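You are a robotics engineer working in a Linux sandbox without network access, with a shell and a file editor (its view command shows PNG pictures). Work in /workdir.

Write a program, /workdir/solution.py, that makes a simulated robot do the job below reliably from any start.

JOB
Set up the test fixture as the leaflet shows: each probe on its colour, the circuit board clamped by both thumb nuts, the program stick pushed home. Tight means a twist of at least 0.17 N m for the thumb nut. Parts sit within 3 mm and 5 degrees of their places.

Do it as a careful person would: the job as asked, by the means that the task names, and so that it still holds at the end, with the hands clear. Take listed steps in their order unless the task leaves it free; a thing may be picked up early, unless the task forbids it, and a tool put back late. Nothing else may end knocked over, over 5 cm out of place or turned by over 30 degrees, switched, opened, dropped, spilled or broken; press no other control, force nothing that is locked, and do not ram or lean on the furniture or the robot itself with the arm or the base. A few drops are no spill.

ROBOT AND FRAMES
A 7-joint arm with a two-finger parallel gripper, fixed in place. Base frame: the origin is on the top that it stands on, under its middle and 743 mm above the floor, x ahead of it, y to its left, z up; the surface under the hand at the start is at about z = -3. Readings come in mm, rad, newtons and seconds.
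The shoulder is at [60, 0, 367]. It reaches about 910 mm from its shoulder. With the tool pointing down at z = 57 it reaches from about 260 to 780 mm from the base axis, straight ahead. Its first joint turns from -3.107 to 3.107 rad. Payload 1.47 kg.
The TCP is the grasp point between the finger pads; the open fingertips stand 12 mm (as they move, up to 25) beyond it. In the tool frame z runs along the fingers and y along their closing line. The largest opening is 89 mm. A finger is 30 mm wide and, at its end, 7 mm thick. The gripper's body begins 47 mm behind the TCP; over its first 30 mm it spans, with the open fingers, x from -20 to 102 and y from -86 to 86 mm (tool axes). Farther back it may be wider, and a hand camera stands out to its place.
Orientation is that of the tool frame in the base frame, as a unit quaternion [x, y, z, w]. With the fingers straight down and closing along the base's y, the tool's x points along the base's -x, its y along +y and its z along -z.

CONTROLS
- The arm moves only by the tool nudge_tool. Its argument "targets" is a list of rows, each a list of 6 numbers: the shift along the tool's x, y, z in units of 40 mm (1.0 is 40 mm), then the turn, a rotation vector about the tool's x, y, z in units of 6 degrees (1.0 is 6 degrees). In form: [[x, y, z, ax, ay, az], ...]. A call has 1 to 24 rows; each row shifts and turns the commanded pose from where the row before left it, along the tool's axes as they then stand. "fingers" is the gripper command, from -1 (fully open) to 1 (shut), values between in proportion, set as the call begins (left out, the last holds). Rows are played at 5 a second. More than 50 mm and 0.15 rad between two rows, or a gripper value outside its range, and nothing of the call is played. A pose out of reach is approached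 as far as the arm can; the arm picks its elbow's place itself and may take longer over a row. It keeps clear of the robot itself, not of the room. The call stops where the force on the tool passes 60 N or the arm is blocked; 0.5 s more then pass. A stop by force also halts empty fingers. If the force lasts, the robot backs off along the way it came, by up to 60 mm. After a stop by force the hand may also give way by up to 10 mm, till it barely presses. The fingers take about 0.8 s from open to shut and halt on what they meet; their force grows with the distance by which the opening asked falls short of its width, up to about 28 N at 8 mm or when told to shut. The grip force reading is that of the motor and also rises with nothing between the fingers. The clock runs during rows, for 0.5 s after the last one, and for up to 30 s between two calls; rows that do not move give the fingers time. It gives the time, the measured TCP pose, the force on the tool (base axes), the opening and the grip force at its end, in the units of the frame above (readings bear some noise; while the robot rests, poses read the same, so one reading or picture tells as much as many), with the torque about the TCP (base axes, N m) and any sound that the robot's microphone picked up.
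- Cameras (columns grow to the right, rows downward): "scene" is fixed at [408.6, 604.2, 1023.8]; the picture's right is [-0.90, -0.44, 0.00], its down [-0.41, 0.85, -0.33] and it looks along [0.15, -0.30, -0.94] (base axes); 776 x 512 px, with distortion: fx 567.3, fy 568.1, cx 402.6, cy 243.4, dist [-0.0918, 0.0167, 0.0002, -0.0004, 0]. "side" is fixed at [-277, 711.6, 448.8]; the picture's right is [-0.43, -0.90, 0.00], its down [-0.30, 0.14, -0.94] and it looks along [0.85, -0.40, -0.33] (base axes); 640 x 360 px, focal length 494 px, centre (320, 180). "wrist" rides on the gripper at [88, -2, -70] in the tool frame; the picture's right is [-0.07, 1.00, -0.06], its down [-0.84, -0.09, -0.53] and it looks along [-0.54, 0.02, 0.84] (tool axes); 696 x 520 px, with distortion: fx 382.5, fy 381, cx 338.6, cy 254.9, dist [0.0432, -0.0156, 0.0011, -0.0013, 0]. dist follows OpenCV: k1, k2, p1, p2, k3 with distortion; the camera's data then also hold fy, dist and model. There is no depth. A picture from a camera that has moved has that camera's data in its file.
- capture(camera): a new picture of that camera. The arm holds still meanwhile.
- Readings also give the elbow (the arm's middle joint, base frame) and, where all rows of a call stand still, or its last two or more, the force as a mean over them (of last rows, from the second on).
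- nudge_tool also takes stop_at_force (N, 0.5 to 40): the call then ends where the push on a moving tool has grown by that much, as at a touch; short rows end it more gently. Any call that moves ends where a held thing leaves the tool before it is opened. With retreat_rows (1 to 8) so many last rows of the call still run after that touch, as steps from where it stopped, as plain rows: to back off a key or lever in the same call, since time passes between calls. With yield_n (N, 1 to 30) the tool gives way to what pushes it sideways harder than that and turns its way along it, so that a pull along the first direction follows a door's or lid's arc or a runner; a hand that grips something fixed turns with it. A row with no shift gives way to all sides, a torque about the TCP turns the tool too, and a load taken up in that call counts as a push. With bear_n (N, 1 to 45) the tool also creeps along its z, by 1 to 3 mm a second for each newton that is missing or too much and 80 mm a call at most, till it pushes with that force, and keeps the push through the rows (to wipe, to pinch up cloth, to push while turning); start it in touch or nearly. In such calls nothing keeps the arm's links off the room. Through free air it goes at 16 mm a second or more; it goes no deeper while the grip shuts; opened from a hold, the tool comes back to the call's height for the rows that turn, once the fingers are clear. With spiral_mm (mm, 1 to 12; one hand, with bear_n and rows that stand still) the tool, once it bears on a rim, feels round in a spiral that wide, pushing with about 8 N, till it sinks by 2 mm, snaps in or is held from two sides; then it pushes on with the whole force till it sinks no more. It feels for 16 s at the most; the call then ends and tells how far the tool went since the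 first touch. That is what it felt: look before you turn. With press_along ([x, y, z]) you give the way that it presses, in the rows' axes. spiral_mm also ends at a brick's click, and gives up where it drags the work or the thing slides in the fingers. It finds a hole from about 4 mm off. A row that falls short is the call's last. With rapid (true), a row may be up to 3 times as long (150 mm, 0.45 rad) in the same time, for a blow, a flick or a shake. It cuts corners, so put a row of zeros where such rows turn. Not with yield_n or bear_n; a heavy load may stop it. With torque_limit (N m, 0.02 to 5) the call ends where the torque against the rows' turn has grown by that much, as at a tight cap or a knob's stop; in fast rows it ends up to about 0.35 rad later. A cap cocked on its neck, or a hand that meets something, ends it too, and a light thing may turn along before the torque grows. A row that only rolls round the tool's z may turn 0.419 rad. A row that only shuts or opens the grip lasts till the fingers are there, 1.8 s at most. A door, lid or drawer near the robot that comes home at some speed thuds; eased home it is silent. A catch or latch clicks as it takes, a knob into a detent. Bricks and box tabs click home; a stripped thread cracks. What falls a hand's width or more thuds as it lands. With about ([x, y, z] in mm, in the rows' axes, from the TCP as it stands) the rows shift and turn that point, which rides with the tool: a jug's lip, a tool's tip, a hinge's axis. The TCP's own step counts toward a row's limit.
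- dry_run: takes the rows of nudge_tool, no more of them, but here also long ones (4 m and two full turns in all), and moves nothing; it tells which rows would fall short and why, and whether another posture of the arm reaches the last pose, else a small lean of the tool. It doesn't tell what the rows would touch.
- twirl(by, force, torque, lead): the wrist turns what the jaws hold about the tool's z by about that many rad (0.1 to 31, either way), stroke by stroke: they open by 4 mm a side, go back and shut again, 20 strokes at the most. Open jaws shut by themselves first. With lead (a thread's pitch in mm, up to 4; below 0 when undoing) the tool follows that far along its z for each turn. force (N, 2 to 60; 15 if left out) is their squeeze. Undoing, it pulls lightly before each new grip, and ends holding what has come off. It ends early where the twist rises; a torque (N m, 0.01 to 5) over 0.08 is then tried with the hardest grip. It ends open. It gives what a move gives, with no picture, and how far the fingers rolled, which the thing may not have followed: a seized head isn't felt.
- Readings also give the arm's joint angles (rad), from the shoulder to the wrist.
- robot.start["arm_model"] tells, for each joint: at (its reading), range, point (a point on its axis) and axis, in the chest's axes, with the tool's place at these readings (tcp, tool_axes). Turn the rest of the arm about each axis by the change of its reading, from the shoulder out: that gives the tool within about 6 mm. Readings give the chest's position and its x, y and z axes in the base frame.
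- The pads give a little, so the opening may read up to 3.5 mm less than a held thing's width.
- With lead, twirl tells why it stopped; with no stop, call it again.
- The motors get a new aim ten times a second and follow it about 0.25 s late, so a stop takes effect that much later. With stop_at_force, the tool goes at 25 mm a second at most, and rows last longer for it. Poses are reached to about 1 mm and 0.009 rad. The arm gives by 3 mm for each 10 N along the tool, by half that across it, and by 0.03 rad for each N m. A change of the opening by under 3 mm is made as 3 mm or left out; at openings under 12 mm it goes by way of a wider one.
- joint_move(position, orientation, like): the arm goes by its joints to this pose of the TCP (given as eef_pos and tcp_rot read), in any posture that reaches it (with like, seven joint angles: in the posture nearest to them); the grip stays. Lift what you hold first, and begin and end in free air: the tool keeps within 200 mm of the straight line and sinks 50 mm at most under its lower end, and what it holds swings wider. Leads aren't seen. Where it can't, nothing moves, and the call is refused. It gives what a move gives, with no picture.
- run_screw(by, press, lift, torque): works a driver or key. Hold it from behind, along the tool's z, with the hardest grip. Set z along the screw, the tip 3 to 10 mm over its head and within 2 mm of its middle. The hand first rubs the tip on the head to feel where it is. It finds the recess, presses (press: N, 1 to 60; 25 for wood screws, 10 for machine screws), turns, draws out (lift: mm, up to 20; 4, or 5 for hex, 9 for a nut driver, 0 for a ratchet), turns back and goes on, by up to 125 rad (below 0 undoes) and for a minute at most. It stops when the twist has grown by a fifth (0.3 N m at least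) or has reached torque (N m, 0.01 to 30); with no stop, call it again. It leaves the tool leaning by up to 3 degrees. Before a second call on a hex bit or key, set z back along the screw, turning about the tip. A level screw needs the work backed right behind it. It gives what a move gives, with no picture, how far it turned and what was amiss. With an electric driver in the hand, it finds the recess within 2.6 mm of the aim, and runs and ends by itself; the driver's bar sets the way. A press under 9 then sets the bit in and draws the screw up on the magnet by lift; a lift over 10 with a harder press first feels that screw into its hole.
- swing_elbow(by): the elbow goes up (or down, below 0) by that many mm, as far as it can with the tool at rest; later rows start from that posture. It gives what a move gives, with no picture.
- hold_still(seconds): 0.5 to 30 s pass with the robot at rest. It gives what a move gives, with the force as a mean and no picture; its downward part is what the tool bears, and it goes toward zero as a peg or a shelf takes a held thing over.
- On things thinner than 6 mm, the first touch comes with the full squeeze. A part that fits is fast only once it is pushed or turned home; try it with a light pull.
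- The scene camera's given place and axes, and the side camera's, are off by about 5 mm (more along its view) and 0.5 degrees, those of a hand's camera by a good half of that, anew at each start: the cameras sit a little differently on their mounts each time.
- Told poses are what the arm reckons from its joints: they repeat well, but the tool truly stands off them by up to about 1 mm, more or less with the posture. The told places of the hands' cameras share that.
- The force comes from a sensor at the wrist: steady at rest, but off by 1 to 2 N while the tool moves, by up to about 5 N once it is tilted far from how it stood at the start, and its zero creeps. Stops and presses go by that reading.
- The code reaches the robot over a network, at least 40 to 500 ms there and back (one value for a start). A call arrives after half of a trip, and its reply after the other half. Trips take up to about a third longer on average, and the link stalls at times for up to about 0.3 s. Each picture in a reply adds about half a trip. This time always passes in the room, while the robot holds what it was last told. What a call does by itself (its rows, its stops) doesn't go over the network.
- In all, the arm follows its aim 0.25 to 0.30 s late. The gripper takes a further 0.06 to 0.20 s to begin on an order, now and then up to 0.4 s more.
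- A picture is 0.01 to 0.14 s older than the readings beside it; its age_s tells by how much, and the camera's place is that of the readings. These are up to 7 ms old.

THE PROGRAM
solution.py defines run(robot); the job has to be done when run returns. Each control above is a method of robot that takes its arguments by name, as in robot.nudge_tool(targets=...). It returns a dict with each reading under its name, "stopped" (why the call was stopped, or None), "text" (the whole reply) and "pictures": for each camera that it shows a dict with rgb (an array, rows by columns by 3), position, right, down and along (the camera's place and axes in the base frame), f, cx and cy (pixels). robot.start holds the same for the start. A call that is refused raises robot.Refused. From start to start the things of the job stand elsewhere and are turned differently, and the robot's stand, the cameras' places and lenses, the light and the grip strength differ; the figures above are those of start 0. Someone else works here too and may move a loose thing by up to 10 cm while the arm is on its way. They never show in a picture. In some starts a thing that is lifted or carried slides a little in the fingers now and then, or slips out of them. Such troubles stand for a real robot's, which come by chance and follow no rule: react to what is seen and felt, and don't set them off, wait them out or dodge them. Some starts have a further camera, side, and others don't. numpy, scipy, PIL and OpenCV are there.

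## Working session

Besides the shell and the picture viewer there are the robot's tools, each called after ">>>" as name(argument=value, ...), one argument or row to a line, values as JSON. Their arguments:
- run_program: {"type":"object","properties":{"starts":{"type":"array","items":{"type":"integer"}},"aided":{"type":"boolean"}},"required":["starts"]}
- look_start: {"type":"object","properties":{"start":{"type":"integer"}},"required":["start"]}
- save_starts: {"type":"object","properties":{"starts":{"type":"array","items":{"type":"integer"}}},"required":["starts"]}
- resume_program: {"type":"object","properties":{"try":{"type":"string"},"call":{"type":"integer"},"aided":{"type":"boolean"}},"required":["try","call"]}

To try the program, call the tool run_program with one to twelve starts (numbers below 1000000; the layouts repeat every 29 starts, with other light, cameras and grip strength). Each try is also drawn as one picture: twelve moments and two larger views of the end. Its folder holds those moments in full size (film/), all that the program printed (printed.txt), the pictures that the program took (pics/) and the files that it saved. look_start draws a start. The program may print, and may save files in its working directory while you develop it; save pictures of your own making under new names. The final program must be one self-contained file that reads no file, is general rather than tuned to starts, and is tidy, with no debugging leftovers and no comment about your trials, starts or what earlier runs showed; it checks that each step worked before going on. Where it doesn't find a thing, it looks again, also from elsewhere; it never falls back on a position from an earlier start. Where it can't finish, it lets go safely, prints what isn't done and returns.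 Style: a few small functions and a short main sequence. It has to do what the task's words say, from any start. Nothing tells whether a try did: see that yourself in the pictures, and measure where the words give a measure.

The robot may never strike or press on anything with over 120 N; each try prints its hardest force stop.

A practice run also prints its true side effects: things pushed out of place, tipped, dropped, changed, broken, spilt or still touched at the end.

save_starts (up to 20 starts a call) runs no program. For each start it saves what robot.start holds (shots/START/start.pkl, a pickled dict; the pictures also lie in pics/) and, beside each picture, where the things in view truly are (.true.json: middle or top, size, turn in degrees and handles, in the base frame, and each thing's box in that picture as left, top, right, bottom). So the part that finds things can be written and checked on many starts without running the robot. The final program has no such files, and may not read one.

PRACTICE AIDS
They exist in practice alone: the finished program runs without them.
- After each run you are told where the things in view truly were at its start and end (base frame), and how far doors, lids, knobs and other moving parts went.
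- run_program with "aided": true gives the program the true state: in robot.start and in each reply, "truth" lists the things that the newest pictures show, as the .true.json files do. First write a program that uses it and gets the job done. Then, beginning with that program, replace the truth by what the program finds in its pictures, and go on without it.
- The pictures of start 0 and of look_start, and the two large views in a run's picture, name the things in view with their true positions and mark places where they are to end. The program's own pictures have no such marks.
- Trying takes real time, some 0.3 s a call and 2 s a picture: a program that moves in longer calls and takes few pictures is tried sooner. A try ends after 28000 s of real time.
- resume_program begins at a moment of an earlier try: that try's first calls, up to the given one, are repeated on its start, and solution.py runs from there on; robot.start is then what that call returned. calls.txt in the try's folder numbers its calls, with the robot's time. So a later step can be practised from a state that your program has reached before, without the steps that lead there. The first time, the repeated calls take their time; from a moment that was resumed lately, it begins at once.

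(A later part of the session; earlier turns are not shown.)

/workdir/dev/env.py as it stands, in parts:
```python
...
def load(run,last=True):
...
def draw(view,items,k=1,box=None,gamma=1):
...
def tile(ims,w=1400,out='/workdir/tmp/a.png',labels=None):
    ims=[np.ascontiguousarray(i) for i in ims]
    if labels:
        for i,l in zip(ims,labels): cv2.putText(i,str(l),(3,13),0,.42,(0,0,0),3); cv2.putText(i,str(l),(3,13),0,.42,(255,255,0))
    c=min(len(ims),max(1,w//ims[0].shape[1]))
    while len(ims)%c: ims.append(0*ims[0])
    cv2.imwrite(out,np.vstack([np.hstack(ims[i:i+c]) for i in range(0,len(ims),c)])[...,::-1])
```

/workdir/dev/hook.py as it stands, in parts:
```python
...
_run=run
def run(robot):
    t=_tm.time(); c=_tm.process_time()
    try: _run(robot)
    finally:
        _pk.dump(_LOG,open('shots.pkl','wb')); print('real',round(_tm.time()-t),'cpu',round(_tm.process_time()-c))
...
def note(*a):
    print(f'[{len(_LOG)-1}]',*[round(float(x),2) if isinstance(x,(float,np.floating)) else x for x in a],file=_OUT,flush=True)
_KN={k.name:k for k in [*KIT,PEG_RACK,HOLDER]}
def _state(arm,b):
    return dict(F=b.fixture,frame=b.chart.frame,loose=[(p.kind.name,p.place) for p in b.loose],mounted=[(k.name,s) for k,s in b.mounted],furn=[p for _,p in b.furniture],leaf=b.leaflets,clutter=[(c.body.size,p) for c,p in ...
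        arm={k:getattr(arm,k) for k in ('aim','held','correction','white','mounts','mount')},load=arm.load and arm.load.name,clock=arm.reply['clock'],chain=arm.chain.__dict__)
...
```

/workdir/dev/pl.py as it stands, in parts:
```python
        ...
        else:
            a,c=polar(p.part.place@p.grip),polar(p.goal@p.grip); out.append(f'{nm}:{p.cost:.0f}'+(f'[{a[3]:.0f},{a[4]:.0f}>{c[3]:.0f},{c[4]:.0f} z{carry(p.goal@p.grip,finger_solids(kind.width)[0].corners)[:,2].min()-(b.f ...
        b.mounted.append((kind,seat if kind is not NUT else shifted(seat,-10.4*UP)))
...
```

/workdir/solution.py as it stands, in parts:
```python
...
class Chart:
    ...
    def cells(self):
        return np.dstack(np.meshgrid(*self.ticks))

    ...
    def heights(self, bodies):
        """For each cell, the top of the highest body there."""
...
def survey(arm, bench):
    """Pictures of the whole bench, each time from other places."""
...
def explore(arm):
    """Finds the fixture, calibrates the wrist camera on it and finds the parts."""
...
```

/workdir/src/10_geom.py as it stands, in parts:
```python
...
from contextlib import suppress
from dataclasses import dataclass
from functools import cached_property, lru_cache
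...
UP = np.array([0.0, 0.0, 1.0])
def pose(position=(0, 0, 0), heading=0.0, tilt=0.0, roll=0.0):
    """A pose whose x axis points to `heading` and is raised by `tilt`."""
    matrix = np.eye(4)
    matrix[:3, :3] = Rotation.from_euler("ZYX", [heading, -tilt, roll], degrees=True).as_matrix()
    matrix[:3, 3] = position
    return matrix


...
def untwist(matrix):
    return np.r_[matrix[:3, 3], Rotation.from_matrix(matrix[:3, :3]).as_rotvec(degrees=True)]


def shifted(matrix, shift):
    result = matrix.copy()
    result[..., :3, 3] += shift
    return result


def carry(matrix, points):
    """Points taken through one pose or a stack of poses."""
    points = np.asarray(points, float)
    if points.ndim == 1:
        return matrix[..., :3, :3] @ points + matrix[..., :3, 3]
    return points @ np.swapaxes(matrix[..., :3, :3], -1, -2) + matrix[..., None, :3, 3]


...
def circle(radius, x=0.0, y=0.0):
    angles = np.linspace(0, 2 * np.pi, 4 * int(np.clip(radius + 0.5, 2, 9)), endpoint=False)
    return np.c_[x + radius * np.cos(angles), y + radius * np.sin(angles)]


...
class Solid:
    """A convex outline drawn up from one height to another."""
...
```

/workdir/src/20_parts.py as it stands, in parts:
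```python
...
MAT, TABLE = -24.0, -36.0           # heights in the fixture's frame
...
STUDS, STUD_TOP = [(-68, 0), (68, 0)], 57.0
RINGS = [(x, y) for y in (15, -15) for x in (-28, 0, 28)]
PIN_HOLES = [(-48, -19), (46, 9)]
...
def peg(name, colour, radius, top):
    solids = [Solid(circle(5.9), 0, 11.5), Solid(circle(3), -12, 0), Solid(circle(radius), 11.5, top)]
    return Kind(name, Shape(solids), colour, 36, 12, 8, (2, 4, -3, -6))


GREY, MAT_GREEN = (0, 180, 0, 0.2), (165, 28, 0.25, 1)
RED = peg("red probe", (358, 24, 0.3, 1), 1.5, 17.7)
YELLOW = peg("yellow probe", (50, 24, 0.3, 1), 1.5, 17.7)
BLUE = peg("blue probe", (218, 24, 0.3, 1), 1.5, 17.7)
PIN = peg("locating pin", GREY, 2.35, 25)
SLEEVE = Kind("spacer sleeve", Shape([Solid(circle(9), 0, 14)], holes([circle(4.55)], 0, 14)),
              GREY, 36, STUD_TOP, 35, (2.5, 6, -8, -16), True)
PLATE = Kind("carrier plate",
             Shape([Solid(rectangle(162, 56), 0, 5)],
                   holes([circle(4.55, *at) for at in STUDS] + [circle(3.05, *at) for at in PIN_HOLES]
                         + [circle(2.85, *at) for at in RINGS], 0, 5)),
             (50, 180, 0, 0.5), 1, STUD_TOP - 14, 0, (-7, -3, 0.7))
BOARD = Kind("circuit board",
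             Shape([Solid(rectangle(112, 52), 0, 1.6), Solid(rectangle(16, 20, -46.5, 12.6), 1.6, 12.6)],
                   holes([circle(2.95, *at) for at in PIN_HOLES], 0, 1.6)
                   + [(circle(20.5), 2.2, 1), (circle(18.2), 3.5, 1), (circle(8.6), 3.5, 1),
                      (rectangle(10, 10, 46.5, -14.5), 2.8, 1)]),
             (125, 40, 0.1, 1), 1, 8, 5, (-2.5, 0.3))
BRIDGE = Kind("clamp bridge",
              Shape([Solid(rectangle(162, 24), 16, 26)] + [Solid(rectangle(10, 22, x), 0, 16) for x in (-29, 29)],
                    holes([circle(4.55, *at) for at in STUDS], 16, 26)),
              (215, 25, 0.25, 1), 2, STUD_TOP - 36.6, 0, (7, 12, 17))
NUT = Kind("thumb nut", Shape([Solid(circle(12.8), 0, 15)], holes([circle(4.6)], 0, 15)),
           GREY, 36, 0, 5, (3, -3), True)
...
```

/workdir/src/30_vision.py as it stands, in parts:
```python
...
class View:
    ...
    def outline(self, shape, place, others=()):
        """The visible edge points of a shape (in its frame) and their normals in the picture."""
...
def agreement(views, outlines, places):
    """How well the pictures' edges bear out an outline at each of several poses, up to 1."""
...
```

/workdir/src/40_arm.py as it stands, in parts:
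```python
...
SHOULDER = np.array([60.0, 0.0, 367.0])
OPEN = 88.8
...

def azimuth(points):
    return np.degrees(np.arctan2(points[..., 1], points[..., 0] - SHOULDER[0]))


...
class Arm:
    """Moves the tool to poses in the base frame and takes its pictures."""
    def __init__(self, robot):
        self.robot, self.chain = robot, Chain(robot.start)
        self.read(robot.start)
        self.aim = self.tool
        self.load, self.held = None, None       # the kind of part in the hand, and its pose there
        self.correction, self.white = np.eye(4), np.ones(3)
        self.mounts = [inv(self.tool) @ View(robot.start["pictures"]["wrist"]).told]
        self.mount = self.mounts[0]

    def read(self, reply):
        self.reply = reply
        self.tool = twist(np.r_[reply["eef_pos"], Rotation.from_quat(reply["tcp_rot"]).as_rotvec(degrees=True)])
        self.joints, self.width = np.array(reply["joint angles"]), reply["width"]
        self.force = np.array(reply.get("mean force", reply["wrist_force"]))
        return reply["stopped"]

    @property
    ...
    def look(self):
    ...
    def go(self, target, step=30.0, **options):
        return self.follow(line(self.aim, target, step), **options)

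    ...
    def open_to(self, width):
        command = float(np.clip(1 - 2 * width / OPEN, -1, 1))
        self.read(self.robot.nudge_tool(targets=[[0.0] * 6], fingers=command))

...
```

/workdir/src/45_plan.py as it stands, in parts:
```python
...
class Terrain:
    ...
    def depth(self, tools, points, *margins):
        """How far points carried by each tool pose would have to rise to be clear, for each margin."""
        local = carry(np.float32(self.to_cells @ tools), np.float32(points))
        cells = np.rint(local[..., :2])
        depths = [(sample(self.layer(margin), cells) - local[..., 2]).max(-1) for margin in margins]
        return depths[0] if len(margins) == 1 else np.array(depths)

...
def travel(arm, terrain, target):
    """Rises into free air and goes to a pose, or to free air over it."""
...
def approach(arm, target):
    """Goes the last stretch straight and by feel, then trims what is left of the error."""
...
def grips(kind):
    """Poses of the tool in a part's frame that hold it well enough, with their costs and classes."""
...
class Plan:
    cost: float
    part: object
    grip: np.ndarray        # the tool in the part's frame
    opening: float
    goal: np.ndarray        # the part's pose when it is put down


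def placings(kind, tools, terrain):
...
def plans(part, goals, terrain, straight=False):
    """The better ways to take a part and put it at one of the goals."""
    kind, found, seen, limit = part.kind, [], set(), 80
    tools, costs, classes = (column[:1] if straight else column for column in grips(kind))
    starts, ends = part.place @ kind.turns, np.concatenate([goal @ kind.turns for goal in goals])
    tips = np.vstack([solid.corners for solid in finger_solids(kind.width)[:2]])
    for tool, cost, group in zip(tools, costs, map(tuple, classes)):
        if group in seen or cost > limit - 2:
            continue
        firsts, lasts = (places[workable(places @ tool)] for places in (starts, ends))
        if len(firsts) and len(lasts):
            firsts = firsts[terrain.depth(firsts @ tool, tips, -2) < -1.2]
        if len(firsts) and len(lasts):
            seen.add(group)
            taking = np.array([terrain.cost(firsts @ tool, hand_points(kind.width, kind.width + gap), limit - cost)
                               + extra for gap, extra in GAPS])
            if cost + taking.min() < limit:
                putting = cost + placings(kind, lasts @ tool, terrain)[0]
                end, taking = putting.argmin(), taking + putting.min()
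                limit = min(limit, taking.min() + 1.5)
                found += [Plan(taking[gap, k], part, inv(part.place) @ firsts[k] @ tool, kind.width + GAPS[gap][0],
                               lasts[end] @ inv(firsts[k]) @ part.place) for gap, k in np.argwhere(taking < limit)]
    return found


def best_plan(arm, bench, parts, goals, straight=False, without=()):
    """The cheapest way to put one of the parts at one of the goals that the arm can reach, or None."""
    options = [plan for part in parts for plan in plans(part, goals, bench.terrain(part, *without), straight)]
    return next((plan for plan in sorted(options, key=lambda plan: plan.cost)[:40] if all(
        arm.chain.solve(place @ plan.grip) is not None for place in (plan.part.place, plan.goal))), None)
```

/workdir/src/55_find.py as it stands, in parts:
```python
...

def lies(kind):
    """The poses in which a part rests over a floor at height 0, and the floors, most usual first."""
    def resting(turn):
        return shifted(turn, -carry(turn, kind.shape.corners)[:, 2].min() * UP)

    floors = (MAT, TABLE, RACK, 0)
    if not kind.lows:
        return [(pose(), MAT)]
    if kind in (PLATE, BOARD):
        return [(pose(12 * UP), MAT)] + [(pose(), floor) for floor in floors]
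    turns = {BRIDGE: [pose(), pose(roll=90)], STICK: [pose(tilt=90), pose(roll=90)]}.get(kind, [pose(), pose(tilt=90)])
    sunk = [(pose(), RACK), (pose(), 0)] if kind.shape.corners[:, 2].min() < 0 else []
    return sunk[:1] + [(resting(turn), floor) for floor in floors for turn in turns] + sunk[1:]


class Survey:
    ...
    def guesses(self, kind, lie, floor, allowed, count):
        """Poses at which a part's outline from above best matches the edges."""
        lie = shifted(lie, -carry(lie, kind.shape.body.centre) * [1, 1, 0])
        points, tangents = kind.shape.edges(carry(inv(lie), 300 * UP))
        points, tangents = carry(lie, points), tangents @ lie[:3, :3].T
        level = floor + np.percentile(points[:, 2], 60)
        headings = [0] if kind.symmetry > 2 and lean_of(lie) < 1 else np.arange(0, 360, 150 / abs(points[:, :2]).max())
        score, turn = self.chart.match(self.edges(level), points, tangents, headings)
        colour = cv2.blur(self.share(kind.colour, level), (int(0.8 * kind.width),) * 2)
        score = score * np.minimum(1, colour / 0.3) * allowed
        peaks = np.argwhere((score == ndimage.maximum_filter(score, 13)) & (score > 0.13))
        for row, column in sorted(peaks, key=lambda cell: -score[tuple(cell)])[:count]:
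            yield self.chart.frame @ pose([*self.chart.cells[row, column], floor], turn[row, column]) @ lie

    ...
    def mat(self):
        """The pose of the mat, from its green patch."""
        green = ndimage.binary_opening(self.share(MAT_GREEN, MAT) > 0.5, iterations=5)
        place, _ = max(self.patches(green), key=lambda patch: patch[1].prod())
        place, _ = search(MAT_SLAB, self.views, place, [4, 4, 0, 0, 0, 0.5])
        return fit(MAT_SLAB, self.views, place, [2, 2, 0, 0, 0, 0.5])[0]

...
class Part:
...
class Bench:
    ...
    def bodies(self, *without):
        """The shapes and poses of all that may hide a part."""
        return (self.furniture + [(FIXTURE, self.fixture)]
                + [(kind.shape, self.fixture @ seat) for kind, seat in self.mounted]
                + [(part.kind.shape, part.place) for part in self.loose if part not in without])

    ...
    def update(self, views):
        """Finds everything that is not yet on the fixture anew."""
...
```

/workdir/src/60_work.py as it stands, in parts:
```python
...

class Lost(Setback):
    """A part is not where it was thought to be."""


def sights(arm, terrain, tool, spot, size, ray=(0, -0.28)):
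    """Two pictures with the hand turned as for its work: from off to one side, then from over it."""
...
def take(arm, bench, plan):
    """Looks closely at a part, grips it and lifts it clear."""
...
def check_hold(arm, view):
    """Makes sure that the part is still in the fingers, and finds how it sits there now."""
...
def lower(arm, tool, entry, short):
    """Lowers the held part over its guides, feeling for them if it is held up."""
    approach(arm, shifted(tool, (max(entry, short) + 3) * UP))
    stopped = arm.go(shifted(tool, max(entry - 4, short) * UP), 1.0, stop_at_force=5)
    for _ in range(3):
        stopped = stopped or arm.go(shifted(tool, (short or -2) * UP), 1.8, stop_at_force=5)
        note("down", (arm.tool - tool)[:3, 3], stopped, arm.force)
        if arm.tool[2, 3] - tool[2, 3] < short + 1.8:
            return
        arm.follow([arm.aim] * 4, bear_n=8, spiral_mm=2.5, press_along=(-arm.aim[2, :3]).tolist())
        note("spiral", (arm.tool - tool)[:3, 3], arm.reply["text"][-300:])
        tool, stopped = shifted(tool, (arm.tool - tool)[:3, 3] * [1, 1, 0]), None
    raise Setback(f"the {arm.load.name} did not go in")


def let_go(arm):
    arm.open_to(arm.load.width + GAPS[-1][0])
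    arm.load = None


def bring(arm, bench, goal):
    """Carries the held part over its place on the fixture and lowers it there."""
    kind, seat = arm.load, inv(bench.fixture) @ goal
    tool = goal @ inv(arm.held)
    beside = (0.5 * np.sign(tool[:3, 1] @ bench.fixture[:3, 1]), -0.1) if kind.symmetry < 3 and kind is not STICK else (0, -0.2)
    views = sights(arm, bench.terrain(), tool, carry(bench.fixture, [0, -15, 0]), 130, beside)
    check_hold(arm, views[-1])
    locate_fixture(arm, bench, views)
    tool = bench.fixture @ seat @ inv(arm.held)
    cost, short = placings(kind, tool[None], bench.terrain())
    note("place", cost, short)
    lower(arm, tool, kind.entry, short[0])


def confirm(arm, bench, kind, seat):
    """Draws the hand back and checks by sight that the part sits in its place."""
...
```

```bash
cd /workdir && cat > tmp/t1.py <<'E'
exec(open('/workdir/dev/env.py').read())
V=load('010_start4')
ims=[cv2.resize(V[i].rgb,(464,346),interpolation=cv2.INTER_AREA) for i in (18,19,20,21,44,45)]
ims+=[cv2.resize(draw(V[i],[],2,(250,240,482,413),.6),(464,346)) for i in (21,33,39)]
tile(ims)
E
python tmp/t1.py; sed -n '60,90p' runs/010_start4/calls.txt | cut -c1-110
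```

```text
60 115.6 s capture
61 117.1 s nudge_tool
62 119.2 s nudge_tool
63 120.6 s nudge_tool
64 122.5 s nudge_tool
65 123.5 s nudge_tool
66 125.7 s joint_move
67 127.5 s joint_move
68 128.8 s hold_still
69 129.1 s capture
70 130.7 s joint_move
71 132.0 s hold_still
72 132.3 s capture
73 133.9 s nudge_tool
74 135.0 s nudge_tool
75 137.6 s nudge_tool
76 140.9 s nudge_tool
77 141.9 s nudge_tool
78 143.2 s nudge_tool
79 145.1 s nudge_tool
80 147.0 s nudge_tool
81 148.3 s joint_move
82 149.6 s hold_still
83 150.0 s capture
84 151.4 s joint_move
85 152.7 s hold_still
86 153.1 s capture
87 155.1 s nudge_tool
88 156.3 s joint_move
89 158.0 s joint_move
90 159.1 s joint_move
```

View /workdir/tmp/a.png

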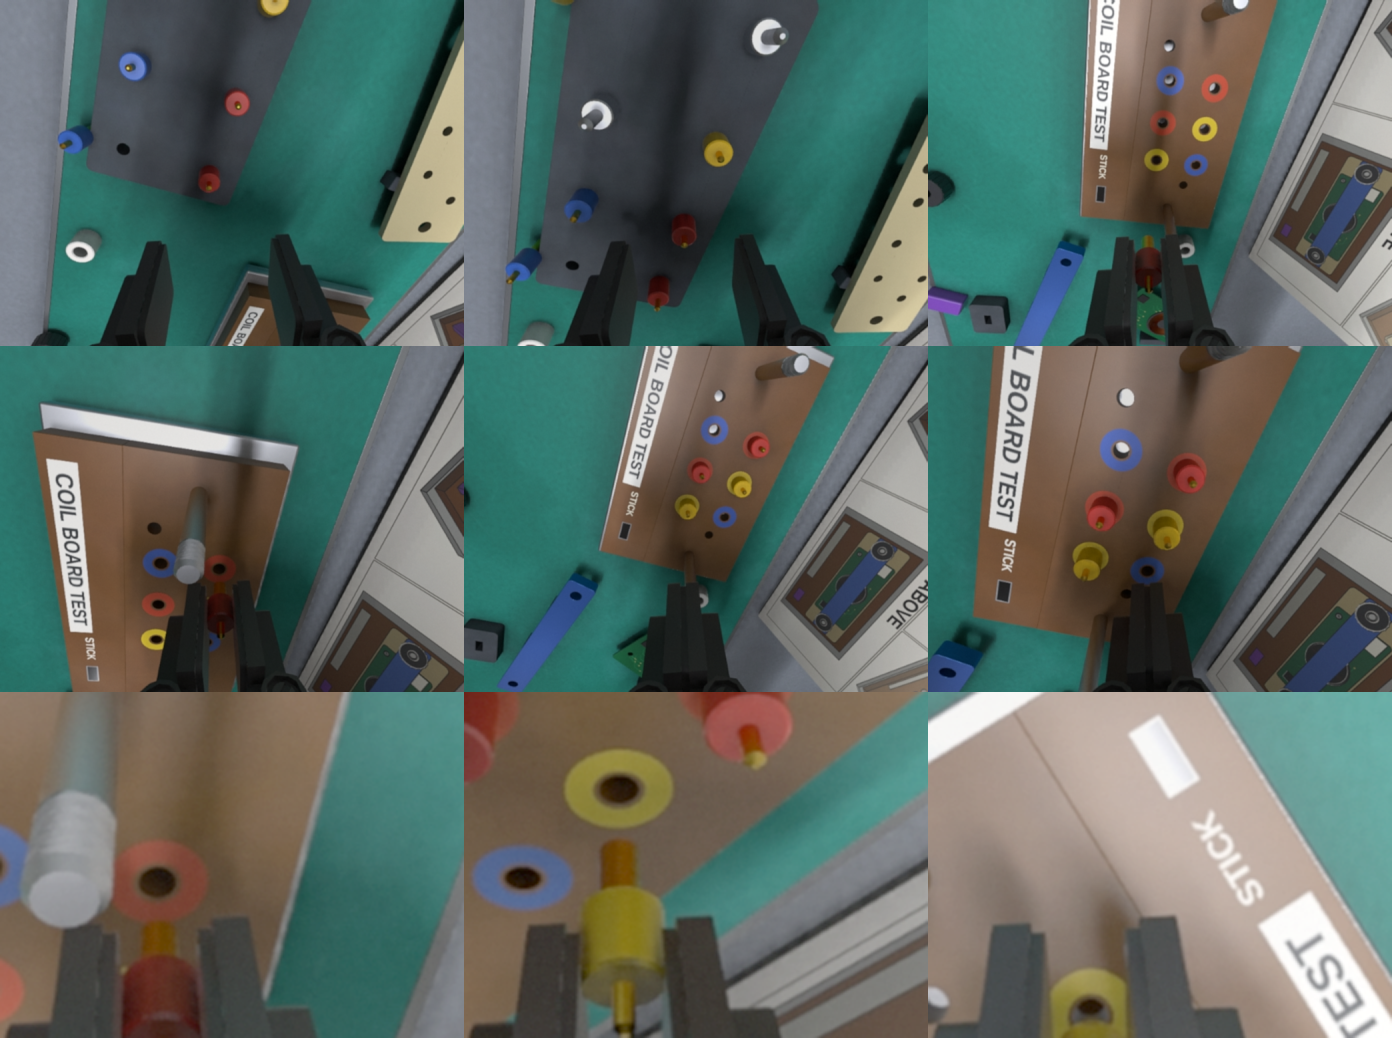

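```bash
cd /workdir && cat > tmp/t1.py <<'E'
exec(open('/workdir/dev/env.py').read())
V=load('010_start4'); ims=[]
T,c,g=grips(RED)
for i,K,a in ((20,RED,0),(21,RED,0),(32,YELLOW,20),(33,YELLOW,20),(38,YELLOW,-20),(39,YELLOW,-20)):
    v=V[i]; best=[]
    for a in range(-40,45,5):
        P=v.tool@inv(T[np.argmax(g[:,1]==a)]); best.append((agreement([v],[v.outline(K.shape,P)],P[None])[0],a,P))
    sc,a,P=max(best,key=lambda x:x[0]); print(i,a,round(sc,2),untwist(inv(v.tool)@P)[:3]); ims.append(draw(v,[(K.shape,P)],3.3,70,.5))
tile(ims)
E
python tmp/t1.py
```

```text
20 0 0.4 [ 0.   -0.   26.91]
21 0 0.38 [ 0.   -0.   26.91]
32 -15 0.43 [13.11  0.   27.49]
33 -15 0.4 [13.11 -0.   27.49]
38 30 0.47 [-15.14   0.    27.14]
39 30 0.39 [-15.14   0.    27.14]
```

View /workdir/tmp/a.png

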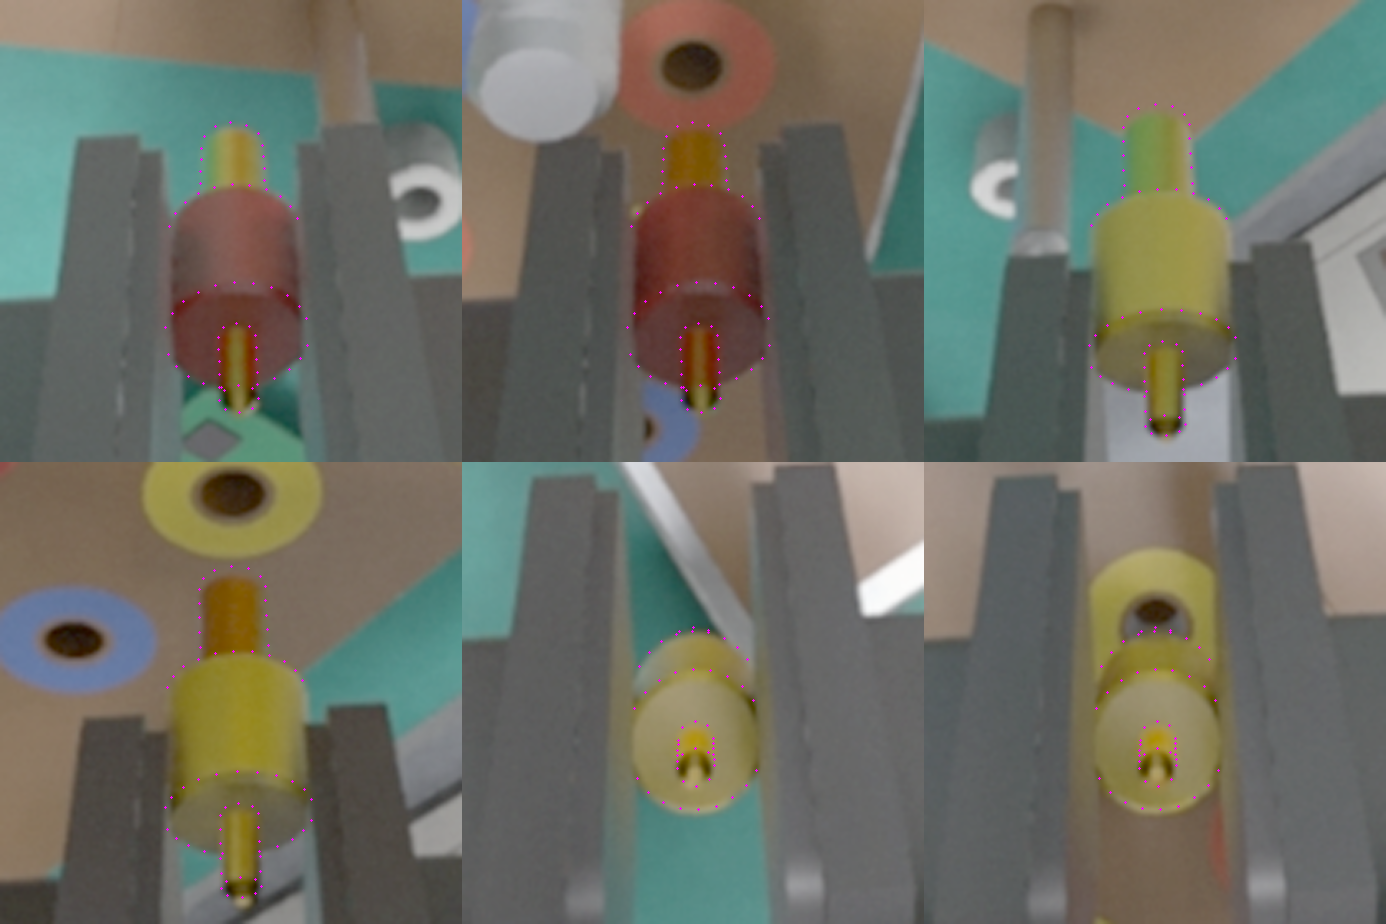

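```bash
cd /workdir && python - <<'E'
p='/workdir/src/20_parts.py'; s=open(p).read()
s=s.replace("Solid(circle(3), -12, 0)","Solid(circle(2.75), -11.7, 0)").replace("1.5, 17.7)","1.4, 17.7)")
open(p,'w').write(s)
p='/workdir/src/40_arm.py'; s=open(p).read()
s=s.replace('''def azimuth(''','''class Lost(Setback):
    """A thing is not where it was thought to be."""


def azimuth(''')
s=s.replace('''        return reply["stopped"]
''','''        if self.load and self.width < self.load.width - 4.5:
            name, self.load, self.aim = self.load.name, None, self.tool
            note("SLIP", reply["stopped"], self.tool[:3, 3])
            raise Lost(f"the {name} slipped out of the fingers")
        return reply["stopped"]
''')
open(p,'w').write(s)
p='/workdir/src/60_work.py'; s=open(p).read()
s=s.replace('''class Lost(Setback):
    """A part is not where it was thought to be."""


''','').replace("stop_at_force=5","stop_at_force=8").replace('''note("down", (arm.tool - tool)[:3, 3], stopped, arm.force)''','''note("down", (arm.tool - tool)[:3, 3], bool(stopped), arm.force)''').replace('''arm.reply["text"][-300:]''','''arm.reply["stopped"]''')
open(p,'w').write(s)
p='/workdir/dev/hook.py'; s=open(p).read()
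s=s.replace("    try: _run(robot)\n","""    class Tap:
        def __getattr__(s,k): return getattr(robot,k)
        def capture(s,**k):
            o=robot.capture(**k); o['pictures'][k['camera']]['truth']=o.get('truth'); return o
    try: _run(Tap())
""")
s=s.replace("    print(f'[{len(_LOG)-1}]',*[round(float(x),2) if isinstance(x,(float,np.floating)) else x for x in a],file=_OUT,flush=True)","""    f=lambda x: '%.2f'%x if isinstance(x,(float,np.floating)) else '('+' '.join('%.1f'%v for v in x).replace('-0.0','0').replace('0.0','0')+')' if isinstance(x,np.ndarray) else str(x)
    print(('\\n[%d]'%len(_LOG) if a[0] in ('==','!!') else ' |'),*map(f,a),file=_OUT,flush=True,end='')""").replace(".replace('-0.0','0').replace('0.0','0')","").replace("'%.1f'%v for v in x","'%g'%(round(float(v),1)+0) for v in x")
open(p,'w').write(s)
E
cat > src/58_choose.py <<'E'
# ---------------------------------------------------------------- choosing the next move

def clearings(bench, *without):
    """The middles of the roomiest free patches of the mat within easy reach."""
    chart = bench.chart
    room = ndimage.distance_transform_edt(abs(chart.heights(bench.bodies(*without) + bench.clutter) - MAT) < 2)
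    reach = norm(chart.cells - carry(inv(chart.frame), SHOULDER)[:2], axis=2)
    merit = np.minimum(room, 35 + room / 4) - np.maximum(abs(reach - 440) - 70, 0) / 5
    for _ in range(3):
        cell = chart.cells[np.unravel_index(merit.argmax(), merit.shape)]
        merit[norm(chart.cells - cell, axis=2) < 70] = -np.inf
        yield carry(chart.frame, [*cell, MAT])


def resting_places(bench, part):
    """Poses in which a part can be left on the mat for a while."""
    kind = part.kind
    stands = kind.shape.corners[:, 2].min() == 0
    turns = [pose(heading=heading) for heading in range(0, 360 // kind.symmetry, 30)] * stands
    if not stands or (kind.reversible and abs(part.place[2, 2]) < 0.7):
        turns += [pose(heading=heading, tilt=90) for heading in range(0, 360 // (1 + kind.reversible), 30)]
    places = [shifted(resting(kind, turn), spot) for spot in clearings(bench, part) for turn in turns]
    skin = np.vstack([solid.skin(5) for solid in kind.shape.solids])
    return [place for place, depth in zip(places, bench.terrain(part).depth(np.array(places), skin, 5)) if depth < 1]


def detour(arm, bench, part, goal):
    """A plan that puts a part where it is easier to take to its goal, with the cost of both moves, or None."""
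    terrain = bench.terrain(part)
    onward = [(min([plan.cost for plan in plans(Part(part.kind, place), [goal], terrain, part.kind is NUT)] + [np.inf]),
               place) for place in resting_places(bench, part)]
    options = [replace(plan, cost=plan.cost + cost + 2, final=False)
               for cost, place in sorted(onward, key=lambda pair: pair[0])[:8]
               if np.isfinite(cost) and (plan := best_plan(arm, bench, [part], [place]))]
    return min(options, key=lambda plan: plan.cost, default=None)


def clearing_away(arm, bench, part, goal):
    """A plan that moves a neighbour out of a part's way, or None."""
    def distance(other):
        return norm(carry(other.place, other.kind.shape.body.skin(10)) - part.place[:3, 3], axis=1).min()

    for other in sorted((other for other in bench.loose if other is not part), key=distance)[:2]:
        freed = best_plan(arm, bench, [part], [goal], without=[other])
        if freed and (plan := best_plan(arm, bench, [other], resting_places(bench, other))):
            return replace(plan, cost=plan.cost + freed.cost + 8, final=False)
    return None


def choose(arm, bench, kind, goal):
    """The best next move toward having a part of this kind at the goal."""
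    parts = [part for part in bench.loose if part.kind is kind]
    options = [best_plan(arm, bench, parts, [goal], kind is NUT)]
    for planner, bearable in ((detour, 11), (clearing_away, 20)):
        if not any(plan and plan.cost < bearable for plan in options):
            options += [planner(arm, bench, part, goal) for part in parts]
    if not any(options):
        raise Lost(f"no {kind.name} was found that the hand can take")
    return min(filter(None, options), key=lambda plan: plan.cost)


E
python - <<'E'
p='/workdir/src/55_find.py'; s=open(p).read()
s=s.replace('''    def resting(turn):
        return shifted(turn, -carry(turn, kind.shape.corners)[:, 2].min() * UP)

''','').replace("resting(turn)","resting(kind, turn)").replace('''def lies(kind):''','''def resting(kind, turn):
    """The pose of a part that is turned this way and rests on a floor at the origin."""
    return shifted(turn, -np.r_[carry(turn, kind.shape.body.centre)[:2], carry(turn, kind.shape.corners)[:, 2].min()])


def lies(kind):''').replace("        lie = shifted(lie, -carry(lie, kind.shape.body.centre) * [1, 1, 0])\n","")
open(p,'w').write(s)
p='/workdir/src/45_plan.py'; s=open(p).read()
s=s.replace("when it is put down\n","when it is put down\n    final: bool = True      # or else the part is only put aside\n").replace("np.concatenate([goal @ kind.turns for goal in goals])","np.reshape([goal @ kind.turns for goal in goals], (-1, 4, 4))")
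open(p,'w').write(s)
p='/workdir/src/10_geom.py'; s=open(p).read()
s=s.replace("import dataclass","import dataclass, replace")
open(p,'w').write(s)
p='/workdir/src/60_work.py'; s=open(p).read()
s=s.replace('''def bring(''','''def put_aside(arm, bench, goal):
    """Sets the held part down on the mat."""
    kind, terrain = arm.load, bench.terrain()
    travel(arm, terrain, goal @ inv(arm.held))
    check_hold(arm, arm.look())
    tool = goal @ inv(arm.held)
    approach(arm, shifted(tool, 6 * UP))
    arm.go(shifted(tool, -1.5 * UP), 1.0, stop_at_force=4)
    let_go(arm)
    bench.loose.append(Part(kind, goal))


def bring(''')
open(p,'w').write(s)
E
sed -i 's/^        P=sorted.*/        try: p=choose(arm,b,kind,b.fixture@seat)\n        except Lost: p=None\n        P=[]\n        if p and not p.final:\n            out.append(f"ASIDE({p.part.kind.name} {p.cost:.0f} {time.time()-t:.0f}s)"); p.part.place=p.goal; p=choose(arm,b,kind,b.fixture@seat)/; s/p.cost>3.5/p.cost>8.5/' dev/pl.py
cat > dev/exp6.py <<'E'
STEPS=[(k,pose([*RINGS[i],0])) for k,ii in ((RED,(0,4)),(YELLOW,(1,5)),(BLUE,(2,3))) for i in ii]+[(PIN,pose([*a,0])) for a in PIN_HOLES]+[(SLEEVE,pose([*a,0])) for a in STUDS]+[(PLATE,pose(14*UP)),(BOARD,pose(19*UP)),(BRIDGE,pose(20.6*UP))]
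def run(robot):
    arm=Arm(robot); bench=explore(arm); S=[]
    try:
      for kind,seat in STEPS:
        S.append(_state(arm,bench))
        for k in range(4):
          try:
            plan=choose(arm,bench,kind,bench.fixture@seat); note('==',kind.name,plan.cost,plan.final,arm.reply['clock'])
            take(arm,bench,plan)
            if not plan.final: put_aside(arm,bench,plan.goal); continue
            bring(arm,bench,plan.goal); let_go(arm); confirm(arm,bench,kind,seat); break
          except Setback as e:
            note('!!',e)
            if arm.load or k==3: raise
            if isinstance(e,Lost):
                travel(arm,bench.terrain(),arm.tool); arm.open_to(OPEN); bench.update(survey(arm,bench))
      arm.read(robot.hold_still(seconds=.5)); S.append(_state(arm,bench))
    except Setback as e: print('STOP',e)
    finally: _pk.dump(S,open('states.pkl','wb'))
E
export OMP_NUM_THREADS=1 OPENBLAS_NUM_THREADS=1; echo 0 8 9 21 22 26 | xargs -P2 -n3 python dev/pl.py | cut -d' ' -f1,10-
cat src/[1-6]*.py dev/exp6.py dev/hook.py > solution.py; cd tmp && python -c "import sys; sys.path.insert(0,'..'); import solution"
```

```text
Traceback (most recent call last):
  File "/workdir/dev/pl.py", line 11, in <module>
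    arm,b=getbench(s); out=[]
          ~~~~~~~~^^^
  File "/workdir/dev/pl.py", line 7, in getbench
    return Arm(R),b
           ~~~^^^
  File "/workdir/src/40_arm.py", line 105, in __init__
    self.read(robot.start)
    ~~~~~~~~~^^^^^^^^^^^^^
  File "/workdir/src/40_arm.py", line 117, in read
    if self.load and self.width < self.load.width - 4.5:
       ^^^^^^^^^
AttributeError: 'Arm' object has no attribute 'load'
Traceback (most recent call last):
  File "/workdir/dev/pl.py", line 11, in <module>
    arm,b=getbench(s); out=[]
          ~~~~~~~~^^^
  File "/workdir/dev/pl.py", line 7, in getbench
    return Arm(R),b
           ~~~^^^
  File "/workdir/src/40_arm.py", line 105, in __init__
    self.read(robot.start)
    ~~~~~~~~~^^^^^^^^^^^^^
  File "/workdir/src/40_arm.py", line 117, in read
    if self.load and self.width < self.load.width - 4.5:
       ^^^^^^^^^
AttributeError: 'Arm' object has no attribute 'load'
```

>>> run_program(
  starts=[4,22],
  aided=true,
)

```text
start 4: the program crashed; ended at 0 s after 0 calls; force stops 0; side effects: none; picture: runs/011_start4/film.png
truly, at the start (base frame, mm): red probe middle [713.0, 190.0, 22.0], turned -52.0 degrees; yellow probe middle [803.0, 254.0, 21.0], turned 126.0 degrees; blue probe middle [718.0, 240.0, 22.0], turned 174.0 degrees; blue probe middle [675.0, 266.0, 21.0], turned 113.0 degrees; red probe middle [667.0, 195.0, 22.0], turned -75.0 degrees; yellow probe middle [759.0, 186.0, 22.0], turned -54.0 degrees; locating pin middle [804.0, 181.0, 26.0], turned 142.0 degrees; locating pin middle [763.0, 236.0, 26.0], turned -165.0 degrees; spacer sleeve middle [591.0, 267.0, 11.0], turned 11.0 degrees; spacer sleeve middle [368.0, 72.0, 11.0], turned -90.0 degrees; carrier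 plate middle [727.0, 52.0, 19.0], turned -170.0 degrees; circuit board middle [263.0, 83.0, 23.0], turned 51.0 degrees; clamp bridge middle [302.0, 205.0, 17.0], turned 157.0 degrees; thumb nut middle [472.0, 294.0, 12.0], turned 95.0 degrees; thumb nut middle [425.0, 281.0, 12.0], turned -15.0 degrees; program stick middle [295.0, 311.0, 10.0], turned -24.0 degrees
truly, at the end (base frame, mm): red probe middle [713.0, 190.0, 22.0], turned -52.0 degrees; yellow probe middle [803.0, 254.0, 21.0], turned 126.0 degrees; blue probe middle [718.0, 240.0, 22.0], turned 174.0 degrees; blue probe middle [675.0, 266.0, 21.0], turned 113.0 degrees; red probe middle [667.0, 195.0, 22.0], turned -75.0 degrees; yellow probe middle [759.0, 186.0, 22.0], turned -54.0 degrees; locating pin middle [804.0, 181.0, 26.0], turned 142.0 degrees; locating pin middle [763.0, 236.0, 26.0], turned -165.0 degrees; spacer sleeve middle [591.0, 267.0, 11.0], turned 11.0 degrees; spacer sleeve middle [368.0, 72.0, 11.0], turned -90.0 degrees; carrier plate middle [727.0, 52.0, 19.0], turned -170.0 degrees; circuit board middle [263.0, 83.0, 23.0], turned 51.0 degrees; clamp bridge middle [302.0, 205.0, 17.0], turned 157.0 degrees; thumb nut middle [472.0, 294.0, 12.0], turned 95.0 degrees; thumb nut middle [425.0, 281.0, 12.0], turned -15.0 degrees; program stick middle [295.0, 311.0, 10.0], turned -24.0 degrees
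real 0 cpu 0
Traceback (most recent call last):
  File "solution.py", line 1388, in run
    try: _run(Tap())
         ~~~~^^^^^^^
  File "solution.py", line 1351, in run
    arm=Arm(robot); bench=explore(arm); S=[]
  File "solution.py", line 586, in __init__
    self.read(robot.start)
    ~~~~~~~~~^^^^^^^^^^^^^
  File "solution.py", line 598, in read
    if self.load and self.width < self.load.width - 4.5:
       ^^^^^^^^^
AttributeError: 'Arm' object has no attribute 'load'

start 22: the program crashed; ended at 0 s after 0 calls; force stops 0; side effects: none; picture: runs/011_start22/film.png
truly, at the start (base frame, mm): red probe middle [688.0, 324.0, 29.0], turned 163.0 degrees; yellow probe middle [734.0, 325.0, 29.0], turned -74.0 degrees; blue probe middle [782.0, 254.0, 29.0], turned 35.0 degrees; blue probe middle [734.0, 275.0, 29.0], turned -40.0 degrees; red probe middle [642.0, 273.0, 29.0], turned -145.0 degrees; yellow probe middle [642.0, 323.0, 29.0], turned -74.0 degrees; locating pin middle [693.0, 250.0, 31.0], turned 54.0 degrees; locating pin middle [780.0, 325.0, 33.0], turned -172.0 degrees; spacer sleeve middle [434.0, 40.0, 8.0], turned -16.0 degrees; spacer sleeve middle [305.0, 193.0, 19.0], turned 111.0 degrees; carrier plate middle [714.0, 136.0, 26.0], turned -158.0 degrees; circuit board middle [261.0, 114.0, 30.0], turned 168.0 degrees; clamp bridge middle [354.0, 264.0, 25.0], turned -93.0 degrees; thumb nut middle [423.0, 332.0, 19.0], turned 167.0 degrees; thumb nut middle [276.0, 334.0, 19.0], turned 22.0 degrees; program stick middle [241.0, 302.0, 36.0], turned -174.0 degrees
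truly, at the end (base frame, mm): red probe middle [688.0, 324.0, 29.0], turned 163.0 degrees; yellow probe middle [734.0, 325.0, 29.0], turned -74.0 degrees; blue probe middle [782.0, 254.0, 29.0], turned 35.0 degrees; blue probe middle [734.0, 275.0, 29.0], turned -40.0 degrees; red probe middle [642.0, 273.0, 29.0], turned -145.0 degrees; yellow probe middle [642.0, 323.0, 29.0], turned -74.0 degrees; locating pin middle [693.0, 250.0, 31.0], turned 54.0 degrees; locating pin middle [780.0, 325.0, 33.0], turned -172.0 degrees; spacer sleeve middle [434.0, 40.0, 8.0], turned -16.0 degrees; spacer sleeve middle [305.0, 193.0, 19.0], turned 111.0 degrees; carrier plate middle [714.0, 136.0, 26.0], turned -158.0 degrees; circuit board middle [261.0, 114.0, 30.0], turned 168.0 degrees; clamp bridge middle [354.0, 264.0, 25.0], turned -93.0 degrees; thumb nut middle [423.0, 332.0, 19.0], turned 167.0 degrees; thumb nut middle [276.0, 334.0, 19.0], turned 22.0 degrees; program stick middle [241.0, 302.0, 36.0], turned -174.0 degrees
real 0 cpu 0
Traceback (most recent call last):
  File "solution.py", line 1388, in run
    try: _run(Tap())
         ~~~~^^^^^^^
  File "solution.py", line 1351, in run
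    arm=Arm(robot); bench=explore(arm); S=[]
  File "solution.py", line 586, in __init__
    self.read(robot.start)
    ~~~~~~~~~^^^^^^^^^^^^^
  File "solution.py", line 598, in read
    if self.load and self.width < self.load.width - 4.5:
       ^^^^^^^^^
AttributeError: 'Arm' object has no attribute 'load'
```

```bash
cd /workdir && tail -n +6 runs/011_start4/log.txt | cut -c1-420; echo; tail -n +8 runs/011_start22/log.txt | cut -c1-420
```

```text
(no output)
```

```bash
cd /workdir && python - <<'E'
p='/workdir/src/40_arm.py'; s=open(p).read()
l="        self.load, self.held = None, None       # the kind of part in the hand, and its pose there\n"
s=s.replace(l,"").replace("        self.read(robot.start)\n",l+"        self.read(robot.start)\n")
open(p,'w').write(s)
E
echo "def note(*a): pass" >> dev/env.py
export OMP_NUM_THREADS=1 OPENBLAS_NUM_THREADS=1; echo 0 8 9 21 22 26 | xargs -P2 -n3 python dev/pl.py | cut -d' ' -f1,10-
cat src/[1-6]*.py dev/exp6.py dev/hook.py > solution.py
```

```text
Traceback (most recent call last):
  File "/workdir/dev/pl.py", line 14, in <module>
    try: p=choose(arm,b,kind,b.fixture@seat)
           ~~~~~~^^^^^^^^^^^^^^^^^^^^^^^^^^^
  File "/workdir/src/58_choose.py", line 56, in choose
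    options += [planner(arm, bench, part, goal) for part in parts]
                ~~~~~~~^^^^^^^^^^^^^^^^^^^^^^^^
  File "/workdir/src/58_choose.py", line 31, in detour
    place) for place in resting_places(bench, part)]
                        ~~~~~~~~~~~~~~^^^^^^^^^^^^^
  File "/workdir/src/58_choose.py", line 19, in resting_places
    turns = [pose(heading=heading) for heading in range(0, 360 // kind.symmetry, 30)] * stands
            ~~~~~~~~~~~~~~~~~~~~~~~~~~~~~~~~~~~~~~~~~~~~~~~~~~~~~~~~~~~~~~~~~~~~~~~~~~^~~~~~~~
TypeError: can't multiply sequence by non-int of type 'numpy.bool'
Traceback (most recent call last):
  File "/workdir/dev/pl.py", line 14, in <module>
    try: p=choose(arm,b,kind,b.fixture@seat)
           ~~~~~~^^^^^^^^^^^^^^^^^^^^^^^^^^^
  File "/workdir/src/58_choose.py", line 56, in choose
    options += [planner(arm, bench, part, goal) for part in parts]
                ~~~~~~~^^^^^^^^^^^^^^^^^^^^^^^^
  File "/workdir/src/58_choose.py", line 31, in detour
    place) for place in resting_places(bench, part)]
                        ~~~~~~~~~~~~~~^^^^^^^^^^^^^
  File "/workdir/src/58_choose.py", line 19, in resting_places
    turns = [pose(heading=heading) for heading in range(0, 360 // kind.symmetry, 30)] * stands
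            ~~~~~~~~~~~~~~~~~~~~~~~~~~~~~~~~~~~~~~~~~~~~~~~~~~~~~~~~~~~~~~~~~~~~~~~~~~^~~~~~~~
TypeError: can't multiply sequence by non-int of type 'numpy.bool'
```

```bash
cd /workdir && sed -i 's/stands = kind.shape.corners\[:, 2\].min() == 0/stands = bool(kind.shape.corners[:, 2].min() == 0)/' src/58_choose.py
export OMP_NUM_THREADS=1 OPENBLAS_NUM_THREADS=1; echo 0 8 9 21 22 26 | xargs -P2 -n3 python dev/pl.py 2>&1 | cut -d' ' -f1,10- | tail
cat src/[1-6]*.py dev/exp6.py dev/hook.py > solution.py
```

```text
0 sle:2 sle:2 pla:3 boa:3 bri:1 nut:1 nut:1 sti:14[16,-40>-119,50 z2 9s]
8 sle:2 sle:2 pla:3 boa:8 bri:0 nut:1 nut:1 ASIDE(program stick 54 11s) sti:10[2,-35>-109,55 z2 11s]
9 sle:2 ASIDE(spacer sleeve 21 18s) sle:11[128,70>-3,-20 z3 37s] pla:2 boa:3 bri:0 nut:1 nut:1 sti:15[18,50>-54,-40 z12 10s]
21 sle:2 sle:16[155,-15>-23,75 z3 17s] pla:2 boa:7 bri:0 nut:1 nut:1 sti:10[128,60>88,-30 z2 0s]
22 sle:2 ASIDE(spacer sleeve 22 18s) sle:15[-4,50>157,-40 z-8 36s] pla:1 boa:3 bri:0 nut:1 nut:1 sti:0
26 sle:2 ASIDE(spacer sleeve 20 18s) sle:17[-89,55>155,-35 z-8 35s] pla:2 boa:3 bri:0 nut:1 nut:1 sti:10[-14,-40>-114,50 z2 0s]
```

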